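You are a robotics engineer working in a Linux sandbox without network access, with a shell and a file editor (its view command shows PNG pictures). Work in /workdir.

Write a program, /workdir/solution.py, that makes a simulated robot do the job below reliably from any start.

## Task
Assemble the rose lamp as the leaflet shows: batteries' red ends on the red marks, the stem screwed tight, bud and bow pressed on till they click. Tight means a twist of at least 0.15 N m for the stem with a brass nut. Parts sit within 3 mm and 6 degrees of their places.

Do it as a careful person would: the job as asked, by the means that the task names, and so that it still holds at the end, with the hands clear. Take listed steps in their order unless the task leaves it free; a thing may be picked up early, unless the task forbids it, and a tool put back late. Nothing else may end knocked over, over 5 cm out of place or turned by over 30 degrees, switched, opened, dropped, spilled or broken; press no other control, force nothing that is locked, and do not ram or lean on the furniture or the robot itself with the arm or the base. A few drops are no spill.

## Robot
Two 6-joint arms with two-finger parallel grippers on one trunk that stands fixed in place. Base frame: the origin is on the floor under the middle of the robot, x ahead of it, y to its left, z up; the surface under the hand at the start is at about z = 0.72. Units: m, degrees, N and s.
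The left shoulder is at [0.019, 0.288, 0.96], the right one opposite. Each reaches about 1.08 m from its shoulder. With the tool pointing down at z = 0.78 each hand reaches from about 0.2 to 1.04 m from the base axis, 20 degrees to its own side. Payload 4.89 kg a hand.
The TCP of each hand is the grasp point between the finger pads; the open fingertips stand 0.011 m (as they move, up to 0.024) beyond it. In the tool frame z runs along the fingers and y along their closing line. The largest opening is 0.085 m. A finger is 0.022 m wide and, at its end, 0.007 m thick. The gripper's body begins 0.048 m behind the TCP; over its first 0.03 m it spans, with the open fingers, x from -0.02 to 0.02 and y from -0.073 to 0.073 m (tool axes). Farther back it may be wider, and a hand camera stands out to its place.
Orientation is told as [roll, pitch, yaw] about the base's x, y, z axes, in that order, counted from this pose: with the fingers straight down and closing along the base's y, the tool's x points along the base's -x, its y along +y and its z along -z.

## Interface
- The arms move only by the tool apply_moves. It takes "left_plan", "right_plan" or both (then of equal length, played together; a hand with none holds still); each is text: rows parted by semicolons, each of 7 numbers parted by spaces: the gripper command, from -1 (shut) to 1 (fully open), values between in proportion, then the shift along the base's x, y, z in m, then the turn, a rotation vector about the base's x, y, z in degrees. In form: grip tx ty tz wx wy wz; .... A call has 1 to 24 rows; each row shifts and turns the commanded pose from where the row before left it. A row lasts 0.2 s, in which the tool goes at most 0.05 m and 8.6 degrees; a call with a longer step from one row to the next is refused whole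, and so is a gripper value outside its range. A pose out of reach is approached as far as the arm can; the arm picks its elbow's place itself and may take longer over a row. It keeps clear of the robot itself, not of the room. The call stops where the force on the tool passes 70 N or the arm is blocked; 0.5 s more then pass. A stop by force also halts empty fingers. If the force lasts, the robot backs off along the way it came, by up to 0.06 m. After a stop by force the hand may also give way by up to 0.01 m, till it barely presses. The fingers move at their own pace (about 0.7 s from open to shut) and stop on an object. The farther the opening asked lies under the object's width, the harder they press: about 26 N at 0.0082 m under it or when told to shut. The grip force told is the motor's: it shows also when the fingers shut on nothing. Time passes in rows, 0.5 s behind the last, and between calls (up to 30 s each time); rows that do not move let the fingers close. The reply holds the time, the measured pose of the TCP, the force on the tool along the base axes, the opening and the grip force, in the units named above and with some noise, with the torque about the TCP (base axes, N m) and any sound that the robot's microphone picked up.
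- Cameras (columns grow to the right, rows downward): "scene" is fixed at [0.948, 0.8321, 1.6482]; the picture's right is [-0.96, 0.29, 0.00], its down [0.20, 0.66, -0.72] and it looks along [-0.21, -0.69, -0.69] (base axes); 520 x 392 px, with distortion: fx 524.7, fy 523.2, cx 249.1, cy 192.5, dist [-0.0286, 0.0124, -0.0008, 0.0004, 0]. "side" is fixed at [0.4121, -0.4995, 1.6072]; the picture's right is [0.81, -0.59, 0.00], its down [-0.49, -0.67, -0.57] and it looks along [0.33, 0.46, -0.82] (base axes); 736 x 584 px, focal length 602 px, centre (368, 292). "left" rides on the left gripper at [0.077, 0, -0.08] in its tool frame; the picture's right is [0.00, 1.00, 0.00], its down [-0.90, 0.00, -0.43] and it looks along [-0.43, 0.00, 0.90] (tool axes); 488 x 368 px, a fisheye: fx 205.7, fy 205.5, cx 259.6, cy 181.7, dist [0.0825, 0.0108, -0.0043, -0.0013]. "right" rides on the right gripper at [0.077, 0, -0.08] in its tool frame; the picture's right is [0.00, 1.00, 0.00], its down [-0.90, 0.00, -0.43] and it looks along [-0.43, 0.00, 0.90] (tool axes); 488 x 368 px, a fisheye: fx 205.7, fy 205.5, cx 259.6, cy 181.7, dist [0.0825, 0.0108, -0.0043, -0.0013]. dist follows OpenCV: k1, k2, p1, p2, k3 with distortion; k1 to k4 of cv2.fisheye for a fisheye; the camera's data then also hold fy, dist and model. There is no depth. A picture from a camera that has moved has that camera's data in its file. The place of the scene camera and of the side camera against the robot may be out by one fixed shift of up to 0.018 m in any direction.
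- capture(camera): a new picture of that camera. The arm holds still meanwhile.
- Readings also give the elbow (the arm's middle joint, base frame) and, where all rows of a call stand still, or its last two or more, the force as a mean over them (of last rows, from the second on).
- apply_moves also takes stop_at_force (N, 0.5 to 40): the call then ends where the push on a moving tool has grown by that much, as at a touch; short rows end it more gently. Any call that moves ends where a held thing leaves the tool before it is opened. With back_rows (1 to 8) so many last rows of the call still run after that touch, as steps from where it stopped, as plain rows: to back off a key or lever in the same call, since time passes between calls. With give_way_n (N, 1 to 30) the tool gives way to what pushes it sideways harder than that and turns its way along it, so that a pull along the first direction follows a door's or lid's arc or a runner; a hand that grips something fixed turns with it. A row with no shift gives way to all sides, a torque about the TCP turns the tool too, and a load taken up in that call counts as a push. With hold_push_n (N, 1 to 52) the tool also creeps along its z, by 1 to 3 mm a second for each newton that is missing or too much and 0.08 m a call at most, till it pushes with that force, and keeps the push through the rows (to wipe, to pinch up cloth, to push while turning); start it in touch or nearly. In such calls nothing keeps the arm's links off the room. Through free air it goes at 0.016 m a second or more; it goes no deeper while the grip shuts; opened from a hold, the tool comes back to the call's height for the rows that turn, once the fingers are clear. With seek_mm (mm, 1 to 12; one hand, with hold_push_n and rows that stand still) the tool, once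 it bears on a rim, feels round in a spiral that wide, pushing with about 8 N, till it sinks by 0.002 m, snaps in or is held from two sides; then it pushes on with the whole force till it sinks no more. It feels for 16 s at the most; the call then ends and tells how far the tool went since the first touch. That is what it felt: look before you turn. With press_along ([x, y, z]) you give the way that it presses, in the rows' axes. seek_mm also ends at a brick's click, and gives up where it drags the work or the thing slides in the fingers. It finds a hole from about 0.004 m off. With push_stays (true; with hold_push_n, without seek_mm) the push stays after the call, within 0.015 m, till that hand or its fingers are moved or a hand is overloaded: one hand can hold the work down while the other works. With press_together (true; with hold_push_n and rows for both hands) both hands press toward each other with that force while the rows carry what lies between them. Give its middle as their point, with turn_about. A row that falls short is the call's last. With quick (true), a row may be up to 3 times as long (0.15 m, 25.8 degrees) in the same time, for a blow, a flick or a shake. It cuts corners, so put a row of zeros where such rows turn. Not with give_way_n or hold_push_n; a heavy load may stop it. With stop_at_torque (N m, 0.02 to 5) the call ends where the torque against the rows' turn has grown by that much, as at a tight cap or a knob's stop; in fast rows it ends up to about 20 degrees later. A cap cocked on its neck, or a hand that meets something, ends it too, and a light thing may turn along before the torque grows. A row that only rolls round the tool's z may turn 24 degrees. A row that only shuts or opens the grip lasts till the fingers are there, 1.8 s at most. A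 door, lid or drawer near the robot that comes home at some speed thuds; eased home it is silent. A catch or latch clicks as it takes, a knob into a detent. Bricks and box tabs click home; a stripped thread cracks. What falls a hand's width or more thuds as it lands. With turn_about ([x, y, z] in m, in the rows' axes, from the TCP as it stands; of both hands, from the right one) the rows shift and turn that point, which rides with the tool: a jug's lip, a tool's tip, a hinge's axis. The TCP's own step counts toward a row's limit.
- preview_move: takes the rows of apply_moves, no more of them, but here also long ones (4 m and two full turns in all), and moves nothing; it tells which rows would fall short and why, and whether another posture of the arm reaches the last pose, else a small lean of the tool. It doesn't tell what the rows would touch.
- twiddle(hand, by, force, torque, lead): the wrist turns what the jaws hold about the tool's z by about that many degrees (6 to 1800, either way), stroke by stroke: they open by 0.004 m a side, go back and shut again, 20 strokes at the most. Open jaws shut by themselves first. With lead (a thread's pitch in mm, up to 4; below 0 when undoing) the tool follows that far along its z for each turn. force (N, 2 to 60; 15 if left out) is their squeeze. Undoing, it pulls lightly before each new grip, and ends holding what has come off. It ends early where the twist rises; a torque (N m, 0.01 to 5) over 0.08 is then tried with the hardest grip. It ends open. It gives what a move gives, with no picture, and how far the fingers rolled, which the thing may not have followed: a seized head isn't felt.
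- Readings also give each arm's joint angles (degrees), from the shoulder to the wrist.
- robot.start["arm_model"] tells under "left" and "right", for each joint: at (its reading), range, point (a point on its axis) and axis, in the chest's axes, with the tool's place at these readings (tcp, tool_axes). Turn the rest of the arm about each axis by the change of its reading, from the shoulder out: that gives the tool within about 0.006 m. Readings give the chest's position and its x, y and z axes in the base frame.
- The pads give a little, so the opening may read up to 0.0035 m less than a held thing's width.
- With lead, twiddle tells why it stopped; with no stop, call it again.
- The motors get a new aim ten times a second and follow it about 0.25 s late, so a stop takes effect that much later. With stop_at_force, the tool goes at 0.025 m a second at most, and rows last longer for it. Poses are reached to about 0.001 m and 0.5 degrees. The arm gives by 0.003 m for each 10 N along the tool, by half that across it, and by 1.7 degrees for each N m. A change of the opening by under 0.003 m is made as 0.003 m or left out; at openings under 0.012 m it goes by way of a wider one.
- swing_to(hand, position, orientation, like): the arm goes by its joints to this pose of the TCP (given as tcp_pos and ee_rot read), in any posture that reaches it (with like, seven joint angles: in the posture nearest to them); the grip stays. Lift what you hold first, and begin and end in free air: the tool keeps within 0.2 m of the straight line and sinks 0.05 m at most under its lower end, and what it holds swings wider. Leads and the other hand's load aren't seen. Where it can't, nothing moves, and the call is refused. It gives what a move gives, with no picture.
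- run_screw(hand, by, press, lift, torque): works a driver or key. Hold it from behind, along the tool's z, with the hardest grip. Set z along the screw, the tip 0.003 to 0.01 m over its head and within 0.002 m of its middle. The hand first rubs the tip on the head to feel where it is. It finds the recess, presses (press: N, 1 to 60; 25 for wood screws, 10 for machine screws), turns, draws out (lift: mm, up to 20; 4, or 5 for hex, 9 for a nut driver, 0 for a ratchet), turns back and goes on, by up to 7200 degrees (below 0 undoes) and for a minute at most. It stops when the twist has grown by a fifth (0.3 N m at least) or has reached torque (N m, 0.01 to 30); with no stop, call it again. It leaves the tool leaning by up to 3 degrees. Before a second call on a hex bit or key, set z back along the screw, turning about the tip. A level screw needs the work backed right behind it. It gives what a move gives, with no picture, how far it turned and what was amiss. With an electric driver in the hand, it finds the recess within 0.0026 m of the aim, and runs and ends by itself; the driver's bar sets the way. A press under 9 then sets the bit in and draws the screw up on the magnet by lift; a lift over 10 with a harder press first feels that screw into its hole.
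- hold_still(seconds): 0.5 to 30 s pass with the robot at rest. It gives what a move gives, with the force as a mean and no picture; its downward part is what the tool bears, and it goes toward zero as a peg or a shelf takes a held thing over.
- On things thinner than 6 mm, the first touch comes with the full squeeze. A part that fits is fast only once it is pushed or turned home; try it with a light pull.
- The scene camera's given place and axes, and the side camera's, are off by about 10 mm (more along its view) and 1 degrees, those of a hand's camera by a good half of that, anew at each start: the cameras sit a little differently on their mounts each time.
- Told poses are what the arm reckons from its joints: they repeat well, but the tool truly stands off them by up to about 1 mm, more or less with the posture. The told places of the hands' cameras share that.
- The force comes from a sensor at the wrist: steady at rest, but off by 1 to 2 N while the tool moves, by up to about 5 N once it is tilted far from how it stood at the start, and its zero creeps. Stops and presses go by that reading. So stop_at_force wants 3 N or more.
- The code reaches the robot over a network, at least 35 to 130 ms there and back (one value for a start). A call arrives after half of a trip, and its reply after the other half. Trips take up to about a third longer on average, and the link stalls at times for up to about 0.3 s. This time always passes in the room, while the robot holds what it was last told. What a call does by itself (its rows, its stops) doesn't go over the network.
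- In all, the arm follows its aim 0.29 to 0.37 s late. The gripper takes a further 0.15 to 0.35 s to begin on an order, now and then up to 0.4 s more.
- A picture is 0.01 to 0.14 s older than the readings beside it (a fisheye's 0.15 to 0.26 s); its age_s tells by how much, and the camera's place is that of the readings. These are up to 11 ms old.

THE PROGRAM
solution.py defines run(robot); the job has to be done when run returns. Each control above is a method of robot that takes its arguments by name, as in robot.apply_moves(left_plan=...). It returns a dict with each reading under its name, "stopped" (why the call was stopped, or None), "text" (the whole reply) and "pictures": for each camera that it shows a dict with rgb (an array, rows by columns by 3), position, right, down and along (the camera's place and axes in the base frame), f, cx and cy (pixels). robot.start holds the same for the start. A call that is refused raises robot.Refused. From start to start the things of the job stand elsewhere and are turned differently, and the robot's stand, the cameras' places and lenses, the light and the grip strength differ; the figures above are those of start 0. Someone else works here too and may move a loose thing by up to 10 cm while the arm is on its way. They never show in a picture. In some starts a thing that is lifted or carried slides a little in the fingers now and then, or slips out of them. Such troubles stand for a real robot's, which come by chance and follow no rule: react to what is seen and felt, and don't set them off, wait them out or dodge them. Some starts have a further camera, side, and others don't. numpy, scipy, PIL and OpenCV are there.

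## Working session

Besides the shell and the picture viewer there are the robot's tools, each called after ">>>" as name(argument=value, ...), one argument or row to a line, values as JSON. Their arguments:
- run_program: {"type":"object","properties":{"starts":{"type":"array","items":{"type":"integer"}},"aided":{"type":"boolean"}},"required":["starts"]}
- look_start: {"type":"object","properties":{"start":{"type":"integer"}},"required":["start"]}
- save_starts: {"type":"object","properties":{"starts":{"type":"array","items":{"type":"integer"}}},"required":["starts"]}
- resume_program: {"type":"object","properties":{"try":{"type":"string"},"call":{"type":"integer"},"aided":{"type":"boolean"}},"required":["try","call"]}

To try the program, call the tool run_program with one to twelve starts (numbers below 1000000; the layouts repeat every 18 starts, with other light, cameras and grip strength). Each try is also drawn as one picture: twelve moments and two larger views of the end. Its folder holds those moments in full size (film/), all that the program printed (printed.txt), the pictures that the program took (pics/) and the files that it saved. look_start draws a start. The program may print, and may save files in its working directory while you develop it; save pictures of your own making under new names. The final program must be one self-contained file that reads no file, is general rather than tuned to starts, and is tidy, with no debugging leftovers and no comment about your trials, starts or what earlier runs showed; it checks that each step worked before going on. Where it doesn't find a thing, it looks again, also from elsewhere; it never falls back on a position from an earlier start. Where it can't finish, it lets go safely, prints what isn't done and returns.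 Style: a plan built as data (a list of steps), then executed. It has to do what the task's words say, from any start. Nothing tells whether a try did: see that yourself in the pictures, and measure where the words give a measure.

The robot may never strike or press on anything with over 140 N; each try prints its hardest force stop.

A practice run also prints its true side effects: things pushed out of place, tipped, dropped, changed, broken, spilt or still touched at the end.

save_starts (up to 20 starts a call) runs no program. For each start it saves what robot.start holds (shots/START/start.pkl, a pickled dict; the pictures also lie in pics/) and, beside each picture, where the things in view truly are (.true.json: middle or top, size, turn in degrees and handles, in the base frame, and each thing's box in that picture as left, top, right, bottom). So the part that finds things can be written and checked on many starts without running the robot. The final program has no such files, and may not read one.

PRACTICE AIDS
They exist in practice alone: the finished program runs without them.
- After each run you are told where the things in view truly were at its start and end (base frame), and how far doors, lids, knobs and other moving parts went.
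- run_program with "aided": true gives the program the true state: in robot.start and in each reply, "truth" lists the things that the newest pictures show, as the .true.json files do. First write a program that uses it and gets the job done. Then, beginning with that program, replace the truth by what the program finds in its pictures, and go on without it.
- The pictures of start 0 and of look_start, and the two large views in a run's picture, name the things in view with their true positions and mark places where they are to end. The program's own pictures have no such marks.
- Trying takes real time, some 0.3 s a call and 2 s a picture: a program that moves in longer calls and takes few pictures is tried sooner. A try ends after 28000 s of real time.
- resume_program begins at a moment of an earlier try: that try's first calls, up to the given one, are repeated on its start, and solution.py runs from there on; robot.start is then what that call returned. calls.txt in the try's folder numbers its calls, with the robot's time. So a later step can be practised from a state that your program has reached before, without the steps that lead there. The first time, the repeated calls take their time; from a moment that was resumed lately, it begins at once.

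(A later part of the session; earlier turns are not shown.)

>>> resume_program(
  try="034_start1",
  call=267,
  aided=true,
)

```text
start 1: the program ran to its end; ended at 784 s after 15 calls; force stops 0; side effects: none; picture: runs/035_start1/film.png
truly, at the start (base frame, m): round lamp base middle [0.78, -0.03, 0.745], turned -87.0 degrees; white battery with a red end middle [0.893, -0.006, 0.727], turned 34.0 degrees; white battery with a red end middle [0.667, -0.176, 0.727], turned -86.0 degrees; moss green cover middle [0.848, -0.21, 0.729], turned -92.0 degrees; sleeve with two leaves middle [0.66, 0.089, 0.737], turned -160.0 degrees; pale green calyx middle [0.825, 0.113, 0.738], turned 31.0 degrees; wide red petal cup middle [1.005, 0.325, 0.737], turned -145.0 degrees; narrow pink petal cup middle [0.792, 0.223, 0.749], turned -5.0 degrees; clear dome middle [0.714, -0.289, 0.813], turned -94.0 degrees; stem with a brass nut middle [0.657, 0.26, 0.729], turned 177.0 degrees; cream light bud middle [0.731, 0.172, 0.739], turned -94.0 degrees; purple rosette bow middle [0.747, -0.149, 0.732], turned -65.0 degrees; yellow posy middle [0.73, 0.355, 0.754], turned -90.0 degrees; gold grooved post middle [0.785, 0.355, 0.812], turned -180.0 degrees; white name card middle [0.67, 0.395, 0.745], turned -90.0 degrees; yellow posy middle [0.73, 0.435, 0.754], turned -90.0 degrees
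truly, at the end (base frame, m): round lamp base middle [0.776, -0.037, 0.745], turned -125.0 degrees; white battery with a red end middle [0.753, -0.021, 0.735], turned -125.0 degrees; white battery with a red end middle [0.799, -0.053, 0.735], turned 55.0 degrees; moss green cover middle [0.776, -0.038, 0.752], turned -116.0 degrees; sleeve with two leaves middle [0.66, 0.089, 0.737], turned -160.0 degrees; pale green calyx middle [0.825, 0.113, 0.738], turned 31.0 degrees; wide red petal cup middle [1.005, 0.325, 0.737], turned -145.0 degrees; narrow pink petal cup middle [0.792, 0.223, 0.749], turned -5.0 degrees; clear dome middle [0.714, -0.289, 0.813], turned -94.0 degrees; stem with a brass nut middle [0.776, -0.037, 0.803], turned 126.0 degrees; cream light bud middle [0.731, 0.172, 0.739], turned -94.0 degrees; purple rosette bow middle [0.747, -0.149, 0.732], turned -65.0 degrees; rose lamp leaflet middle [1.039, 0.053, 0.853], turned -91.0 degrees; gold grooved post middle [0.785, 0.355, 0.812], turned -180.0 degrees; yellow posy middle [0.73, 0.355, 0.754], turned -90.0 degrees; folded teal t-shirt middle [0.75, -0.522, 0.751], turned -89.0 degrees
[([0.781, -0.03, 0.745], -89.0, 0), ([0.781, -0.03, 0.803], 165.0, 0)]
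[0.7809, -0.0305, 0.8061] [-0.2, 0.8, -165.6] 120.0 2 None [([0.78, -0.031, 0.745], -90.0, 0), ([0.78, -0.031, 0.803], 161.0, 0)]
[0.7796, -0.0314, 0.8063] [0.0, 0.6, -165.7] 120.0 2 None [([0.778, -0.032, 0.745], -94.0, 0), ([0.778, -0.032, 0.803], 158.0, 0)]
[0.7793, -0.0324, 0.8056] [-0.2, 0.6, -165.8] 120.0 2 None [([0.776, -0.033, 0.745], -101.0, 0), ([0.776, -0.033, 0.803], 150.0, 0)]
[0.779, -0.0332, 0.8057] [0.0, 0.4, -165.7] 120.0 2 None [([0.778, -0.034, 0.745], -104.0, 0), ([0.778, -0.034, 0.803], 147.0, 0)]
[0.779, -0.0344, 0.8053] [0.0, 0.5, -165.8] 120.0 2 None [([0.779, -0.035, 0.745], -108.0, 0), ([0.779, -0.035, 0.803], 143.0, 0)]
[0.7793, -0.0345, 0.8055] [0.1, 0.7, -165.9] 120.0 2 None [([0.775, -0.037, 0.745], -117.0, 0), ([0.775, -0.037, 0.803], 134.0, 0)]
[0.7785, -0.0364, 0.8054] [0.0, 0.9, -166.1] 120.0 2 None [([0.776, -0.037, 0.745], -125.0, 0), ([0.776, -0.037, 0.803], 126.0, 0)]
```

```bash
cd /workdir && ls && cat mk py tl && wc -l src/* && cat src/10_geometry* src/15_hand* src/20_vision* src/25_parts*
```

```text
__pycache__
dev
mk
mont.py
pics
py
runs
sh.py
shots
solution.py
src
start0
tl
tr.py
v
#!/bin/bash
cd /workdir; cat src/*.py > solution.py; [ "$1" = final ] || cat dev/trace.py $@ >> solution.py; python -m py_compile solution.py
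#!/bin/bash
PYTHONPATH=$PYTHONPATH:/workdir/dev:/workdir exec python "$@"
#!/bin/bash
# tl RUN from-pattern [to-pattern]
sed -n "/$2/,/${3:-ZZZZ}/p" runs/$1/trace.txt | cut -c1-${W:-150} | grep -v "${X:-held\|==}" | sed 's/true tilt//; s/yaw [-0-9./]* //; s/  */ /g'
  156 src/10_geometry.py
   44 src/15_hand.py
  168 src/20_vision.py
  110 src/25_parts.py
   91 src/30_fit.py
   92 src/35_find.py
  160 src/40_table.py
  114 src/50_arm.py
  264 src/60_shop.py
  250 src/70_steps.py
 1449 total
"""Assembles the rose lamp.

Both hand cameras survey the table. Every part is then found by fitting its shape to the
pictures, stood up within reach of the right hand if need be, set on the lamp, pressed
home and gauged by touch. The order of work is the list PLAN at the end of this file.

Lengths are in metres (millimetres where a name or a comment says so), angles in degrees.
A pose is a 4 x 4 matrix; a part's own frame lies in the middle of its foot, z up.
"""
import itertools
import re
from contextlib import suppress
from dataclasses import dataclass
from functools import cached_property

import cv2
import numpy as np
from scipy.optimize import least_squares
from scipy.spatial.transform import Rotation

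MM = 0.001
TABLE = 0.72
UP = np.array([0.0, 0.0, 1.0])
DOWN = np.diag([-1.0, 1.0, -1.0])
FULL_OPENING = 0.085


class Setback(Exception):
    """An attempt failed and may be made again."""


# ---------------------------------------------------------------- geometry

def unit(vectors):
    return vectors / (np.linalg.norm(vectors, axis=-1, keepdims=True) + 1e-12)


def turn(vector):
    return Rotation.from_rotvec(np.array(vector, float), degrees=True).as_matrix()


def turn_between(first, second):
    return Rotation.from_matrix(second[:3, :3] @ first[:3, :3].T).as_rotvec(degrees=True)


def frame(place=(0, 0, 0), axes=np.eye(3)):
    pose = np.eye(4)
    pose[:3, :3], pose[:3, 3] = axes, place
    return pose


def spun(angle):
    return frame(axes=turn(UP * angle))


def pitched(angle):
    return frame(axes=turn([0, angle, 0]))


def shifted(pose, shift):
    return frame(shift) @ pose


def moved(poses, points):
    """The points, carried along by one pose or by each of many."""
    return points @ np.swapaxes(poses[..., :3, :3], -1, -2) + poses[..., None, :3, 3]


def tilt(pose):
    return np.degrees(np.arccos(np.clip(pose[..., 2, 2], -1, 1)))


def levelled(pose):
    """The pose turned upright by the shortest way."""
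    axis = unit(np.cross(pose[:3, 2], UP))
    return frame(pose[:3, 3], turn(axis * tilt(pose)) @ pose[:3, :3])


def gap(first, second):
    return np.linalg.norm(first[:3, 3] - second[:3, 3])


def ring(radius, count):
    angles = np.linspace(0, 2 * np.pi, count, endpoint=False)
    return radius * np.c_[np.cos(angles), np.sin(angles), np.zeros(count)]


def lattice(xs, ys, zs):
    return np.stack(np.meshgrid(xs, ys, zs, indexing="ij"), -1).reshape(-1, 3).astype(float)


def spiral(step, rounds):
    """Level offsets, from the middle outward."""
    return np.vstack([ring(step * i, max(6 * i, 1)) for i in range(rounds + 1)])


SPINS = np.array([spun(angle) for angle in range(0, 360, 15)])


# ---------------------------------------------------------------- the robot's build

SHOULDER = np.array([0.06, -0.42, 0.96])
MIRROR = {"right": np.array([1.0, 1.0, 1.0]), "left": np.array([1.0, -1.0, 1.0])}
LONGEST_SPAN = 0.806
CAMERA, CAMERA_AXIS = np.array([0.077, 0, -0.08]), np.array([-0.43, 0, 0.9])


def tip_reach(opening):
    """How far the fingertips stand beyond the TCP."""
    return np.sqrt(0.0575 ** 2 - (opening / 2 - 0.0055) ** 2) - 0.033


class Posture:
    """Where an arm's wrist joints and forearm are, for many tool poses at once."""

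    def __init__(self, side, poses):
        mirror = MIRROR[side]
        x, z, tcp = (poses[..., :3, i] * mirror for i in (0, 2, 3))
        wrist = tcp - 0.242 * z
        dx, dy = np.moveaxis(wrist - SHOULDER, -1, 0)[:2]
        pan = np.arctan2(dy, dx) - np.arcsin(0.134 / np.maximum(np.hypot(dx, dy), 0.135))
        across = np.stack([-np.sin(pan), np.cos(pan), 0 * pan], -1)
        back = unit(np.cross(across, z))
        bend = wrist + 0.1 * back
        forearm = bend - 0.134 * across
        self.span = np.linalg.norm(forearm - SHOULDER, axis=-1)
        self.inward = unit((SHOULDER - forearm) * [1, 1, 0]) * mirror
        roll = np.arctan2((np.cross(back, x) * z).sum(-1), (back * x).sum(-1))
        self.roll = np.degrees(roll) * mirror[1]
        self.reachable = ((self.span > 0.25) & (self.span < LONGEST_SPAN + 0.004)
                          & (abs(self.roll) < 166) & (abs((z * across).sum(-1)) < 0.9))
        joints = [wrist, bend, (bend + forearm) / 2, forearm - 0.02 * across]
        joints += [forearm + share * (SHOULDER - forearm) for share in (0.1, 0.2, 0.3, 0.4)]
        self.joints = np.stack(joints, -2) * mirror


def within_reach(side, pose):
    """The pose, drawn toward the shoulder as far as it must be."""
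    for _ in range(3):
        posture = Posture(side, pose)
        pose = shifted(pose, posture.inward * max(posture.span - LONGEST_SPAN, 0))
    return pose


def sweep(side, start, goal):
    """Poses from start to goal that keep the wrist's last joint inside its range."""
    first, last = Posture(side, np.array([start, goal])).roll
    lean = np.cross(start[:3, 2], goal[:3, 2])
    lean = unit(lean) * np.degrees(np.arctan2(np.linalg.norm(lean), start[:3, 2] @ goal[:3, 2]))
    count = int(max(gap(start, goal) / 0.03, (abs(last - first) + np.linalg.norm(lean)) / 7)) + 1
    poses = []
    for share in np.arange(1, count) / count:
        place = start[:3, 3] + share * (goal[:3, 3] - start[:3, 3])
        pose = within_reach(side, frame(place, turn(lean * share) @ start[:3, :3]))
        poses.append(pose @ spun(first + share * (last - first) - Posture(side, pose).roll))
    return poses + [goal]


def hand_pieces(opening):
    """The gripper as convex blocks in the tool frame, each given by its eight corners."""
    y, tip = opening / 2 / MM, tip_reach(opening) / MM
    finger = [((-11, 11), (y, y + 7.5), tip), ((-11, 11), (y, y + 7.5), tip - 7),
              ((-11, 11), (y, y + 13), tip - 9), ((-11, 11), (y, y + 13), tip - 38),
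              ((-15, 15), (y, y + 33), tip - 47), ((-20, 20), (7, 72), -68),
              ((-20, 20), (0, 72), -95)]
    body = [((-14, 14), (-20, 20), -48), ((-22, 22), (-38, 38), -80),
            ((-56, 22), (-38, 38), -82), ((-56, 38), (-38, 38), -98),
            ((-40, 40), (-40, 40), -200)]
    camera = [((63, 98), (-14, 14), -82), ((35, 98), (-14, 14), -118)]
    fingers, rest = ([np.vstack([lattice(*low), lattice(*high)]) * MM
                      for cuts in limbs for low, high in zip(cuts, cuts[1:])]
                     for limbs in ([finger], [body, camera]))
    return fingers + [block * [1, -1, 1] for block in fingers] + rest


def dotted(block, spacing):
    """Points all over the faces of a block."""
    points = block.reshape(2, 2, 2, 3)
    for _ in range(3):
        count = int(np.linalg.norm(points[:, :, 1] - points[:, :, 0], axis=-1).max() / spacing) + 2
        points = np.linspace(points[:, :, 0], points[:, :, 1], count)
    inner = np.pad(np.ones(np.array(points.shape[:3]) - 2, bool), 1)
    return points[~inner]


def hand_points(opening):
    """Points on the fingers' ends, and on the rest of the hand."""
    ends, rest = [], []
    for block in hand_pieces(opening):
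        slim = block[:, 0].max() < 0.012
        (ends if slim else rest).append(dotted(block, 0.005 if slim else 0.016))
    return np.vstack(ends), np.vstack(rest)


def pinch(opening, height, pitch=0, bite=11):
    """A tool pose in a part's frame. The fingertips stand at the height and reach past the
    part's axis by the bite. All in mm."""
    aside = np.copysign(1, pitch) * (11 * abs(np.cos(np.radians(pitch))) - bite)
    return (shifted(pitched(pitch), np.array([aside, 0, height]) * MM)
            @ frame(UP * tip_reach(opening * MM), DOWN))


# ---------------------------------------------------------------- pictures

# Each row bounds a colour from one side. It weighs red over green, green over blue and
# brightness (logarithms, counted from the table's own colour) and adds a constant.
COLOURS = {
    "green": [(-4, 1, 0, -1.1), (-8, 0, 0, -1.6), (0, 5, 0, 1)],
    "red": [(2.5, 0, 0, -1.3), (2, 5, 0, 1.2)],
    "pink": [(2, -2.5, 0, -1.2), (4.2, 5, 0, 2.3)],
    "purple": [(-2.5, -3, 0, -1.3), (0, -4, 0, -1.7)],
    "gold": [(-3, 3, 0, -0.7), (8, 0, 0, 1.9)],
    "cream": [(-12, 0, 2, -1), (0, 8, 0, 1.8), (8, 0, 0, 2.1), (0, -8, 0, 0.7)],
    "white": [(-4, -5, 0, -1.2), (0, 0, 3, 1.8), (0, 6, 0, 2.8), (-8, 0, 0, 0)],
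    "glare": [(0, 0, 8, -2.6), (-15, 0, 0, -1.4), (8, 0, 0, 2.4)],
    "dark": [(0.6, -0.6, -2, -0.9)],
    "brown": [(1.5, -4, -2, -0.9)],
    "wood": [(12, 0, 0, 0.8), (-8, 0, 0, 1.7), (0, 8, 0, 1.2), (0, -8, 0, 1.5), (0, 0, 3, 2.1)],
    "table": [(20, 0, 0, 1), (-25, 4, 0, 1), (0, 10, 0, 1.1), (0, -10, 0, 1.5), (0, 0, 3, 1.8)],
}


def pick(image, pixels):
    """The image's values at pixels given as rows by columns by 2."""
    return cv2.remap(image, pixels.astype(np.float32), None, cv2.INTER_LINEAR)


class View:
    """A picture from a hand's camera."""

    def __init__(self, picture, tool, opening, correction):
        self.picture, self.tool, self.opening = picture, tool, opening
        axes = Rotation.from_matrix(np.c_[picture["right"], picture["down"], picture["along"]])
        self.pose = frame(picture["position"], axes.as_matrix()) @ correction
        self.rgb = picture["rgb"]
        self.centre = np.array([picture["cx"], picture["cy"]]) - 0.5
        self.focal = np.array([picture["f"], picture["fy"]])
        self.lens = np.r_[np.array(picture["dist"])[::-1], 1]
        self.likenesses = {}
        self.clear = np.zeros(self.rgb.shape[:2], np.float32)
        cv2.circle(self.clear[3:-3, 3:-3], self.centre.astype(int), int(1.18 * picture["f"]), 1, -1)
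        self.hide(hand_pieces(opening)[:-4], tool)

    def corrected(self, correction):
        return View(self.picture, self.tool, self.opening, correction)

    def local(self, points):
        return (points - self.pose[:3, 3]) @ self.pose[:3, :3]

    def pixels(self, local):
        off_axis = np.hypot(local[..., :1], local[..., 1:2]) + 1e-12
        angle = np.minimum(np.arctan2(off_axis, local[..., 2:]), 1.5)
        spread = angle * np.polyval(self.lens, angle ** 2) / off_axis
        return self.centre + self.focal * local[..., :2] * spread

    def project(self, points):
        return self.pixels(self.local(points))

    def rays(self, pixels):
        """Directions of pixels in the camera's own frame."""
        flat = (pixels - self.centre) / self.focal
        angles = np.linspace(0, 1.5, 300)
        angle = np.interp(np.hypot(*flat.T), angles * np.polyval(self.lens, angles ** 2), angles)
        return np.c_[unit(flat) * np.sin(angle)[:, None], np.cos(angle)]

    def hide(self, blocks, pose):
        for block in blocks:
            corners = self.project(moved(pose, block)).astype(np.int32)
            hull = cv2.convexHull(corners)
            cv2.fillConvexPoly(self.clear, hull, 0)
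            cv2.polylines(self.clear, [hull], True, 0, 6)

    @cached_property
    def tones(self):
        logs = np.log(self.rgb + np.float32(6))
        tones = np.dstack([-np.diff(logs), logs[..., 1]])
        lit = cv2.blur(tones, (3, 3))[::3, ::3][self.rgb[::3, ::3, 0] > 64]
        wood = np.array([0.2, 0.32, 5.0])
        for radius in (0.15, 0.1, 0.05, 0.04):
            near = lit[np.hypot(*(lit - wood)[:, :2].T) < radius]
            wood = np.median(near, axis=0) if len(near) > 50 else wood
        return np.dstack([tones - wood, np.ones(logs.shape[:2])]).astype(np.float32)

    def like(self, colour):
        """How much each pixel has this colour (or one of several), from 0 to 1."""
        if colour not in self.likenesses:
            margins = [(self.tones @ np.float32(COLOURS[name]).T).min(-1)
                       for name in colour.split(" or ")]
            self.likenesses[colour] = np.clip(0.5 + np.max(margins, axis=0), 0, 1)
        return self.likenesses[colour]

    def edges(self, inner, pixels, normals, reach):
        """How far along each normal the map `inner` steps down, and whether it does."""
        steps = np.arange(-reach - 1.5, reach + 1.51, 0.25)
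        lines = pixels[:, None] + steps[:, None] * normals[:, None]
        level, rgb, steps = pick(inner, lines), np.float32(pick(self.rgb, lines)), steps[6:-6]
        fall = np.clip(level[:, :-12] - level[:, 12:] - 0.2, 0, 0.4)
        strength = fall * np.linalg.norm(rgb[:, 9:-3] - rgb[:, 3:-9], axis=-1)
        best = steps[np.argmax(strength / (1 + (steps / reach) ** 2), axis=1)]
        weights = strength ** 2 * (abs(steps - best[:, None]) < 1.6) + 1e-9
        found = (weights.max(1) > 10) & (abs(best) < reach - 0.4)
        return weights @ steps / weights.sum(1), found


def nudge(values):
    """The pose that three shifts (mm) and three turns stand for."""
    return frame(values[:3] * MM, turn(values[3:6]))


def crossing(view, points, tangents):
    """Pixels of points on a line, and the line's normals in the picture."""
    pixels = view.project(points)
    return pixels, unit(view.project(points + 1e-4 * unit(tangents)) - pixels)[:, ::-1] * [1, -1]


def shared_features(views):
    """For spots that show in two pictures: the pictures' numbers and the two rays."""
    sift = cv2.SIFT_create(contrastThreshold=0.02, enable_precise_upscale=True)
    rays, looks, pairs = [], [], []
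    for view in views:
        mask = cv2.erode(view.clear, np.ones((31, 31))).astype(np.uint8)
        spots, look = sift.detectAndCompute(view.rgb, mask)
        small = [spot.size < 9 for spot in spots]
        rays.append(view.rays(cv2.KeyPoint_convert(spots))[small])
        looks.append(look[small])
    for i, j in itertools.combinations(range(len(views)), 2):
        for best, second in cv2.BFMatcher().knnMatch(looks[i], looks[j], 2):
            if best.distance < 0.72 * second.distance and gap(views[i].pose, views[j].pose) > 0.03:
                pairs.append((i, j, rays[i][best.queryIdx], rays[j][best.trainIdx]))
    return [np.array(column) for column in zip(*pairs)]


def pad_edges(view, correction, reach):
    """Points on the finger pads' outline (camera frame), where they show, and the normals."""
    y, tip = view.opening / 2 / MM, tip_reach(view.opening) / MM
    lines = np.array([[(-11, y, tip - 33), (-11, y, tip - 6)], [(-6, y, tip), (6, y, tip)],
                      [(9.2, y + 2, tip - 1.8), (9.2, y + 5.5, tip - 1.8)]]) * MM
    lines = moved(view.tool, np.vstack([lines, lines[:, ::-1] * [1, -1, 1]]))
    points = np.linspace(lines[:, 0], lines[:, 1], 8).reshape(-1, 3)
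    pixels, normals = crossing(view.corrected(correction), points, np.tile(lines[:, 1] - lines[:, 0], (8, 1)))
    offsets, found = view.edges(view.like("dark"), pixels, normals, reach)
    return view.local(points)[found], (pixels + offsets[:, None] * normals)[found], normals[found]


def calibrate(views):
    """How the camera truly sits on its mount, from the room's parallax and the finger pads."""
    first, second, rays, other_rays = shared_features(views)
    told = np.array([view.pose for view in views])

    def parallax_errors(values):
        poses = told @ nudge(values)
        one = np.einsum("nij,nj->ni", poses[first, :3, :3], rays)
        other = np.einsum("nij,nj->ni", poses[second, :3, :3], other_rays)
        planes = np.cross(poses[second, :3, 3] - poses[first, :3, 3], [one, other])
        return views[0].focal[0] * (planes[0] * other).sum(1) / np.sqrt((planes ** 2).sum((0, 2)))

    def errors(values, kept, pads):
        local, pixels, normals = pads
        misses = views[0].pixels(moved(np.linalg.inv(nudge(values)), local)) - pixels
        swelling = values[6] * normals[:, 0] ** 2 + 0.2
        return np.r_[parallax_errors(values)[kept], (misses * normals).sum(1) + swelling]

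    values = np.zeros(7)
    for reach in (24, 10, 5, 3, 3):
        pads = zip(*(pad_edges(view, nudge(values), reach) for view in views if view.opening > 0.08))
        given = abs(parallax_errors(values)) < reach / 2, [np.vstack(column) for column in pads]
        values = least_squares(errors, values, args=given, loss="cauchy", f_scale=reach / 12).x
    return nudge(values)


# ---------------------------------------------------------------- the kit

def lathe(*profile, lobes=0):
    """A round body from (radius, height) or (radius, height, depth of its lobes), in mm."""
    circle = ring(1, 60 if max(cut[0] for cut in profile) > 20 else 32)
    wave = np.cos(lobes * np.arctan2(circle[:, 1:2], circle[:, :1]))
    return np.vstack([circle * (r + sum(depth) * wave) + UP * z for r, z, *depth in profile]) * MM


def blade(angle, twist, *ribs, lift=0):
    """A leaf or loop from ribs (distance from the axis, half width, height), in mm."""
    points = [(x, side * y, lift + z + side * y * twist) for x, y, z in ribs for side in (1, -1)]
    return moved(spun(angle), np.array(points) * MM)


def cell(start, end):
    return lathe((6.8, start), (6.8, end))[:, [2, 0, 1]] + UP * 7 * MM


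def wall(inner, outer, height):
    """A ring-shaped wall as convex blocks, in mm."""
    arc = lathe((inner, 0), (outer, height)).reshape(2, 60, 3)[:, :6].reshape(-1, 3)
    return [moved(spun(angle), arc) for angle in range(0, 360, 30)]


@dataclass
class Grip:
    width: float            # mm between the fingers
    tips: tuple             # mm from the part's foot up to the fingertips, the best first
    aslant: float           # the same for a hand that comes from the side
    step: float = 15        # turn between the directions in which the fingers may close


@dataclass(eq=False)
class Part:
    name: str
    pieces: list            # the convex pieces that show in pictures: (colour, points)
    grip: Grip = None
    period: float = 0       # its shape repeats after this turn; 0 for a round part
    rests: tuple = (0,)     # tilts at which it can lie on a table
    blocks: list = None     # the convex pieces that are in a hand's way, if they are others

    def __post_init__(self):
        self.blocks = self.blocks or [points for _, points in self.pieces]
        self.points = np.vstack(self.blocks)
        self.height = self.points[:, 2].max()

    def middle(self, pose):
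        return moved(pose, UP * self.height / 2)[0]

    def focus(self, pose):
        """The point to aim a camera at."""
        return moved(pose, np.vstack([points for _, points in self.pieces])).mean(0)

    def levels(self, pose):
        return moved(pose, self.points)[:, 2]

    def turned(self, pose, axes):
        """The pose with other axes and the same middle."""
        return frame(self.middle(pose) - axes[:, 2] * self.height / 2, axes)

    def grounded(self, pose):
        return shifted(pose, UP * (TABLE - self.levels(pose).min()))

    def rest_poses(self):
        for lean in self.rests:
            for heading in np.arange(0, 360 if lean % 180 else self.period or 1, 15):
                for spin in (90, 270) if lean % 180 and self.period == 360 else (0,):
                    pose = spun(heading) @ pitched(lean) @ spun(spin)
                    yield shifted(self.grounded(pose), UP * 3 * MM)


BAY = 28.5                  # mm from the base's axis to the middle of a battery
LEAF = (7, 5.7, 13.8), (14, 11.3, 18.3), (22, 10.4, 22.5), (32, 8.3, 23.6), (40.7, 0.5, 25.6)
SEPAL = (10, 4.2, 13.4), (15, 4.9, 13.6), (20, 4.9, 11.3), (23.9, 0.5, 7.8)
LOOP = (8, 5.1, 2), (24.1, 5.1, 13.8), (21.2, 5.1, 17.9)
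CELL = [("white", cell(-24.4, 10.5)), ("red", cell(10.5, 23.6))]
NUT, ROD = lathe((12.7, 0), (12.7, 13)), lathe((3.5, 13), (3.5, 77.6))
KNOB, PEG = lathe((10.7, 160.5), (10.7, 179)), lathe((6, 179), (6, 186))
RED_PETALS = lathe((8, 0), (20.8, 10), (25.8, 20, 0.6), (27.8, 34.6, -1), lobes=5)
PINK_PETALS = lathe((7, 0), (13.4, 10), (16.5, 22, -0.5), (17.5, 38.3, 0.9), lobes=4)
BULB = lathe((5.3, 0), (8.1, 9), (8.6, 18), (8.7, 34), (7.6, 40), (3.7, 43.6))

BASE = Part("base", [("brown", lathe((62.4, 0), (62, 27), (61.6, 33)))],
            blocks=[lathe((50, 0), (50, 7)), lathe((5, 0), (3, 50)),
                    *wall(50, 60, 23), *wall(56, 62, 33)])
BATTERIES = [Part(name, CELL, Grip(14.1, (3.5,), 2, 180), 360)
             for name in ("first battery", "second battery")]
COVER = Part("cover", [("green", lathe((53.5, 0), (53.5, 4))), ("green", lathe((14, 4), (14, 18)))],
             Grip(28, (6, 9), 6))
STEM = Part("stem", [("gold", NUT), ("green", ROD)], Grip(6.7, (24, 34), 19), 0, (98, 0),
            [NUT, ROD, lathe((1.7, 78), (1.7, 85))])
SLEEVE = Part("leaf sleeve", [("green", lathe((7.1, 0), (7.1, 34))),
                              ("green", blade(0, -0.32, *LEAF)),
                              ("green", blade(180, -0.32, *LEAF, lift=5.8))],
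              Grip(14.1, (10, 18), 21, 180), 360, (0, 90, 180))
CALYX = Part("calyx", [("green", lathe((7, 0), (12.4, 14)))]
             + [("green", blade(72 * i, -0.29, *SEPAL)) for i in range(5)],
             Grip(45.6, (2.5, 4.5), 1.5, 36), 72, (0, 180))
RED_CUP = Part("red cup", [("red", RED_PETALS)], Grip(54.4, (12, 20), 11), 72, (0, 45, 180))
PINK_CUP = Part("pink cup", [("pink", PINK_PETALS)], Grip(35, (27,), 15), 90, (0, 80, 180))
BUD = Part("bud", [("cream or glare", BULB)], Grip(17.9, (29.5,), 10), 0, (90, 0))
DOME = Part("dome", [("gold or glare", KNOB), ("gold or glare", PEG)], Grip(21.6, (164,), 163),
            blocks=[lathe((53.5, 0), (53.5, 159)), KNOB, PEG])
BOW = Part("bow", [("purple", lathe((12, 0), (18, 19), (8, 25)))]
           + [("purple", blade(45 * i, 0, *LOOP)) for i in range(8)],
           Grip(46.5, (3, 7), 3), 45, (0, 40, 150, 180))
KIT = [BASE, COVER, *BATTERIES, STEM, SLEEVE, CALYX, RED_CUP, PINK_CUP, BUD, BOW, DOME]
```

```bash
cd /workdir && cat src/30_fit* src/35_find* src/40_table*
```

```text
# ---------------------------------------------------------------- fitting shapes to pictures

def outline(view, pieces, pose):
    """For each convex piece: its colour, its points on the shape's outline, and tangents."""
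    hulls, found = [], []
    for _, points in pieces:
        local = view.local(moved(pose, points))
        flat = local[:, :2] / np.maximum(local[:, 2:], 0.01)
        order = cv2.convexHull(flat.astype(np.float32), returnPoints=False)[:, 0]
        order = np.r_[order, order[0]]
        rays = unit(local[order])
        hulls.append((points[order], rays, unit(np.cross(rays[:-1], rays[1:]))))
    for (colour, _), (corners, rays, own) in zip(pieces, hulls):
        way = np.r_[0, np.cumsum(np.linalg.norm(np.diff(rays, axis=0), axis=1))]
        marks = np.interp(np.arange(0, way[-1], max(0.006, way[-1] / 150)), way, range(len(way)))
        tangents = np.diff(corners, axis=0)[marks.astype(int)]
        points = corners[marks.astype(int)] + (marks % 1)[:, None] * tangents
        local = view.local(moved(pose, points))
        shown = pick(view.clear, view.pixels(local)[None])[0] > 0.5
        for _, _, sides in hulls:
            if sides is not own:
                shown &= (local @ sides.T).min(1) < 1e-5
        if shown.any():
            found.append((colour, points[shown], tangents[shown], corners.mean(0)))
    return found


def traced(view, pieces, pose, reach):
    """The outline's points, their pixels and normals, the edges near them, and their filling."""
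    rows = []
    for colour, points, tangents, middle in outline(view, pieces, pose):
        pixels, normals = crossing(view, moved(pose, points), tangents @ pose[:3, :3].T)
        deepest = points + np.clip(middle - points, -0.008, 0.008)
        inside = view.project(moved(pose, np.linspace(points, deepest, 5)[1:-1]))
        rows.append((points, pixels, normals, *view.edges(view.like(colour), pixels, normals, reach),
                     pick(view.like(colour), inside).mean(0)))
    return [np.concatenate(column) for column in zip(*rows)]


def agreement(views, pieces, pose):
    """How well the pictures bear the pose out, from 0 to 1."""
    shares = [np.zeros(10)]
    for trace in filter(None, (traced(view, pieces, pose, 3) for view in views)):
        offsets, found, filled = trace[3:]
        shares.append(found * np.minimum(1.5 * filled, 1) / (1 + offsets ** 2))
    return np.concatenate(shares).mean()


FREE, STANDING, SLIDING = [0, 1, 2, 3, 4, 5], [0, 1, 2, 5], [0, 1, 5]


def fit(views, pieces, pose, freedom, reaches):
    """The pose, moved until the shape's outline lies on the edges in the pictures.

    The last unknown is by how many pixels blur and glare have swollen the outline.
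    """
    middle = np.vstack([points for _, points in pieces]).mean(0)
    for reach in reaches:
        pivot, ways = frame(moved(pose, middle)[0]), np.eye(6)[freedom]
        trials = np.array([pivot @ nudge(0.01 * way) @ np.linalg.inv(pivot) @ pose for way in ways])
        slopes, misses = [np.diag([0.15] * len(ways) + [2])], [np.zeros(len(ways) + 1)]
        for view in views:
            if trace := traced(view, pieces, pose, reach):
                points, pixels, normals, offsets, found, _ = trace
                slope = ((view.project(moved(trials, points)) - pixels) * normals).sum(-1) / 0.01
                slopes.append(np.c_[slope.T, np.ones(len(points))][found])
                misses.append(offsets[found])
        slopes, misses, step = np.vstack(slopes), np.concatenate(misses), misses[0]
        for scale in reach * np.array([1, 0.4, 0.2, 0.2]):
            weighted = slopes.T / (1 + ((slopes @ step - misses) / scale) ** 2)
            step = np.linalg.solve(weighted @ slopes, weighted @ misses)
        pose = pivot @ nudge(np.clip(step[:-1], -15, 15) @ ways) @ np.linalg.inv(pivot) @ pose
    return pose


def refine(views, part, pose):
    """The fitted pose; level and on the table unless the pictures clearly say otherwise."""
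    pose, upright = fit(views, part.pieces, pose, FREE, (5, 4, 3, 3)), part in (BASE, DOME)
    if part in BATTERIES:
        across = unit(np.cross(UP, pose[:3, 0]))
        pose = part.turned(pose, np.c_[pose[:3, 0], across, np.cross(pose[:3, 0], across)])
    if upright or tilt(pose) < 15:
        level = fit(views, part.pieces, part.turned(pose, levelled(pose)[:3, :3]), STANDING, (3, 3))
        loss = agreement(views, part.pieces, pose) - agreement(views, part.pieces, level)
        pose = level if upright or loss < 0.05 or tilt(pose) < 3.5 else pose
    if part.levels(pose).min() < TABLE + 0.0045 or part is BASE:
        return fit(views, part.pieces, part.grounded(pose), SLIDING, (3, 3))
    # Pale parts seem higher than they lie, because their shaded underside fades into the wood.
    return shifted(pose, -UP * 0.002 * (part in (BUD, *BATTERIES)))


CONVINCING = 0.45
GRID = 0.003
GROUND = lattice(np.arange(0.45, 1.2, GRID), np.arange(-0.66, 0.66, GRID), 0).reshape(250, -1, 3)


def cells(points):
    """Rows and columns of the table's grid under the points."""
    index = np.rint((points[..., :2] - GROUND[0, 0, :2]) / GRID).astype(np.int32)
    return np.clip(index, 0, np.int32(GROUND.shape[:2]) - 1)


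def overhead(views, colour, points):
    """How much a level grid of points has a colour, judged mostly from the steepest views."""
    total, weights = np.zeros((2, *points.shape[:2]), np.float32)
    for view in views:
        pixels, away = view.project(points), view.pose[:3, 3] - points
        weight = pick(view.clear, pixels) * away[..., 2] ** 2 / (away ** 2).sum(-1) ** 3
        total += weight * pick(view.like(colour), pixels)
        weights += weight
    return total / (weights + 1e-3)


def best_views(views, point, count=5):
    seeing = [view for view in views if pick(view.clear, view.project(point)[None, None]) > 0.5]
    return sorted(seeing, key=lambda view: np.linalg.norm(view.pose[:3, 3] - point))[:count]


def likely_places(views, part, ground):
    """The ways in which the part can lie, and for each a map of where its colours match."""
    maps, poses, scores = {}, [], []
    for pose in part.rest_poses():
        poses.append(shifted(pose, -part.middle(pose) * [1, 1, 0]))
        matches = []
        for colour in dict(part.pieces):
            stamp = np.zeros((49, 49), np.float32)
            blocks = [moved(poses[-1], points) for other, points in part.pieces if other == colour]
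            for block in blocks:
                corners = np.rint(block[:, 1::-1] / GRID + 24).astype(np.int32)
                cv2.fillConvexPoly(stamp, cv2.convexHull(corners), 1)
            rim = cv2.dilate(stamp, np.ones((5, 5))) - stamp
            key = colour, round(np.vstack(blocks)[:, 2].mean(), 2)
            if key not in maps:
                maps[key] = overhead(views, colour, ground + UP * key[1])
            matches.append(cv2.filter2D(maps[key], -1, stamp / stamp.sum() - rim / rim.sum()))
        scores.append((np.min(matches, axis=0) + np.mean(matches, axis=0)) / 2)
    return poses, np.array(scores)


def find(views, part, allowed, raised):
    """The part's pose, if the pictures show it on an allowed cell, about so far above the table."""
    left, top, width, height = cv2.boundingRect(np.uint8(allowed))
    window = np.s_[max(top - 24, 0):top + height + 24, max(left - 24, 0):left + width + 24]
    ground, best, found = GROUND[window] + UP * raised, CONVINCING, None
    poses, scores = likely_places(views, part, ground)
    scores *= allowed[window]
    for _ in range(5):
        if scores.max() < 0.08 or best > 0.6:
            break
        spot = ground[np.unravel_index(scores.argmax(), scores.shape)[1:]]
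        near = np.linalg.norm(ground - spot, axis=-1) < 0.02
        chosen, local = best_views(views, spot + part.focus(poses[0])), scores[:, near]
        ranked = np.argsort(-local.max(1))
        for lean in part.rests if len(chosen) > 1 else ():
            guesses = [shifted(poses[i], ground[near][local[i].argmax()])
                       for i in ranked if abs(tilt(poses[i]) - lean) < 1]
            for guess in guesses[:4]:
                pose = refine(chosen, part, fit(chosen, part.pieces, guess, STANDING, (9, 6, 4)))
                score = agreement(chosen, part.pieces, pose) - 0.1 * (tilt(pose) > 120)
                if score > best and allowed[tuple(cells(part.middle(pose)))]:
                    best, found = score, pose
        scores[:, near] = 0
    return found


def bay_heading(view, base):
    """The base's pose, turned so that x points to the red marks of an empty battery bay."""
    angles = np.arange(-180, 180, 0.5)
    poses = np.array([base @ spun(angle) for angle in angles])

    def share(colour, x, y, z):
        points = moved(poses, (spiral(1.5, 2) + [x, y, z]) * MM)
        return pick(view.like(colour), view.project(points)).mean(1)

    crosses, squares = share("red", 30, -9, 8), share("red", 18, -BAY, 10)
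    crosses, squares = crosses + np.roll(crosses, 360), squares + np.roll(squares, 360)
    if (crosses * squares).max() < 0.5:
        raise Setback("the red marks are not in sight")
    best = np.argmax(crosses * squares - share("white", -8, -BAY, 20) - abs(angles) / 600)
    near = np.arange(-28, 29)
    return poses[best] @ spun(np.average(near / 2, weights=crosses.take(best + near, mode="wrap")))


# ---------------------------------------------------------------- what stands on the table

def widened(heights, radius):
    size = 2 * round(radius / GRID) + 1
    return cv2.dilate(np.float32(heights), cv2.getStructuringElement(cv2.MORPH_ELLIPSE, (size, size)))


def footprint(points):
    """The grid's cells under the convex hull of the points."""
    mask = np.zeros(GROUND.shape[:2], np.uint8)
    return cv2.fillConvexPoly(mask, cv2.convexHull(cells(points)[:, ::-1]), 1) > 0


def around(point, radius):
    return np.linalg.norm(GROUND[..., :2] - point[:2], axis=-1) < radius


def patches(mask, least_area):
    """The connected patches of a mask, the largest first."""
    mask = cv2.morphologyEx(np.uint8(mask), cv2.MORPH_OPEN, np.ones((3, 3)))
    labels = cv2.connectedComponents(mask)[1]
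    areas = np.bincount(labels.ravel()) * GRID ** 2
    return [labels == i for i in np.argsort(-areas) if i and areas[i] > least_area]


def leaflet_heights(sheet):
    """A leaflet leans back from the front edge of the patch that it hides on the table."""
    depth = GRID * np.cumsum(np.cumsum(sheet, axis=0) > 0, axis=0)
    width = depth[-1] > np.median(depth[-1][sheet.any(0)]) - 0.03
    return np.minimum(2.8 * depth, 0.28) * width


class Table:
    """Where the parts are, and how high everything else stands."""

    def __init__(self):
        self.places, self.lamp = {}, [BASE]
        self.fixtures = np.full(GROUND.shape[:2], TABLE + 0.2)
        self.top = np.zeros(GROUND.shape[:2], bool)

    def chart(self, views):
        """Maps the bare table top, and the boards, leaflets and other things on it."""
        def seen(colour, height=0.0):
            return overhead(views, colour, GROUND + UP * (TABLE + height))

        if not (bare := patches(seen("table") > 0.5, 0.01)):
            raise Setback("the table is not in sight")
        top = footprint(GROUND[np.any(bare, axis=0)])
        heights = np.zeros(top.shape)
        for board in patches(top & (seen("wood", 0.008) - seen("table", 0.008) > 0.55), 0.0008):
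            corners = cv2.boxPoints(cv2.minAreaRect(np.float32(GROUND[board][:, :2])))
            heights[footprint(corners)] = 0.01
        solid = widened(~top, 0.02) + widened(self.part_heights(), 0.012) == 0
        for low, high in itertools.pairwise((0.012, 0.035, 0.065, 0.1, 0.14, 0.185)):
            solid &= seen("wood", low) < 0.4
            heights[cv2.morphologyEx(np.uint8(solid), cv2.MORPH_OPEN, np.ones((3, 3))) > 0] = high
        paper = np.uint8(top & (seen("white") - seen("green") > 0.5))
        for sheet in patches(cv2.morphologyEx(paper, cv2.MORPH_CLOSE, np.ones((7, 7))), 0.008)[::-1]:
            slope = leaflet_heights(footprint(GROUND[sheet]))
            heights = np.where(widened(footprint(GROUND[sheet]), 0.015) + slope > 0, slope, heights)
            heights[:, ~top.any(0)] = slope.max(1, keepdims=True)
        self.fixtures, self.top = TABLE + heights, top

    def heights(self, without):
        return np.maximum(self.fixtures, self.part_heights(without))

    def part_heights(self, without=()):
        heights = np.zeros(GROUND.shape[:2])
        for part, pose in self.places.items():
            for block in () if part in without else part.blocks:
                points = moved(pose, block)
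                np.maximum(heights, points[:, 2].max(), heights, where=footprint(points))
        return heights

    def search(self, views, part, allowed, raised=0.0):
        """Notes where the pictures show the part; tells whether they do."""
        for other, pose in self.places.items():
            if other not in (part, BASE, DOME):
                allowed = allowed & ~around(other.middle(pose), 0.012)
        pose = find(views, part, allowed, raised)
        if pose is not None:
            self.note(part, pose)
        return pose is not None

    def recheck(self, views, point):
        """Looks again for loose parts near the point that are no longer where they were."""
        for part, pose in list(self.places.items()):
            seeing = best_views(views, part.focus(pose))
            if (part not in self.lamp and np.hypot(*(pose[:2, 3] - point[:2])) < 0.2
                    and len(seeing) > 1 and agreement(seeing, part.pieces, pose) < 0.2):
                self.search(views, part, around(pose[:3, 3], 0.15))

    def note(self, part, pose):
        """Records a part's place. What is mounted on the base goes along with it."""
        if part is BASE and BASE in self.places:
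            shift = (pose - self.places[BASE])[:3, 3]
            self.places.update({other: shifted(self.places[other], shift) for other in self.lamp})
        self.places[part] = pose

    def free_spots(self, part, start, shoulder):
        """Places to set the part down within easy reach of a shoulder, the best first."""
        heights = self.heights([part])
        free, airy, inland = (GRID * cv2.distanceTransform(np.uint8(mask), cv2.DIST_L2, 5) for mask in
                              (self.top & (heights == TABLE), heights < TABLE + 0.09, self.top))
        costs = (np.linalg.norm((GROUND - start)[..., :2], axis=-1) - 10 * np.minimum(free, 0.055)
                 - 3 * np.minimum(airy, 0.14) - 4 * np.minimum(inland, 0.1))
        costs[(free < part.points[:, 0].max() + 0.006) | ~around(shoulder, 0.86)] = np.inf
        spots = []
        while len(spots) < 16 and np.isfinite(costs.min()):
            spots.append(GROUND[np.unravel_index(costs.argmin(), costs.shape)])
            costs[around(spots[-1], 0.04)] = np.inf
        if not spots:
            raise Setback(f"the table has no free spot for the {part.name}")
        return spots


class Clearance:
    """Judges tool poses against what stands on the table."""

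    def __init__(self, table, without=()):
        self.maps = {0: table.heights(without)}

    def headroom(self, points, margin):
        if margin not in self.maps:
            self.maps[margin] = widened(self.maps[0], margin)
        below = self.maps[margin][tuple(np.moveaxis(cells(points), -1, 0))]
        return (points[..., 2] - below).min(-1)

    def usable(self, side, poses):
        posture = Posture(side, poses)
        return posture.reachable & (self.headroom(posture.joints, 0.066) > 0.066)

    def airy(self, arm, poses):
        """Whether the arm may pass briskly through each pose with what it holds."""
        points = np.vstack([*hand_points(arm.opening), *([arm.load.points] if arm.load else [])])
        airy = self.usable(arm.side, poses)
        points = moved(poses[airy], points)
        airy[airy] = (self.headroom(points, 0.018) > 0.012) & (points[..., 2].min(1) > TABLE + 0.055)
        return airy

    def costs(self, side, poses, opening, rise):
        """How tight each pose is for a hand that comes down from `rise` above; inf if too tight."""
        usable = self.usable(side, poses) & Posture(side, shifted(poses, UP * rise)).reachable
        costs = np.where(usable, 0.3 * (Posture(side, poses).roll / 180) ** 2, np.inf)
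        fingers, body = (moved(poses[usable], points) for points in hand_points(opening))
        for margin, price in (0.015, 0.2), (0.006, 0.4), (0.003, 1.5), (0, 5):
            depth = np.maximum(0.001 - self.headroom(fingers, margin),
                               0.006 - self.headroom(body, 2 * margin + 0.006))
            costs[usable] += price * np.clip(depth / 0.003, 0, 1)
        blocked = ((depth > 0.012) | (self.headroom(body, 0.003) < 0.002)
                   | (fingers[..., 2].min(1) < TABLE))
        costs[usable] += np.where(blocked, np.inf, 0)
        return costs

    def easiest(self, arm, poses, extra, opening, rise):
        """The least costly pose, or None."""
        costs = self.costs(arm.side, poses, opening, rise) + arm.effort(poses) + extra
        return poses[costs.argmin()] if np.isfinite(costs).any() else None
```

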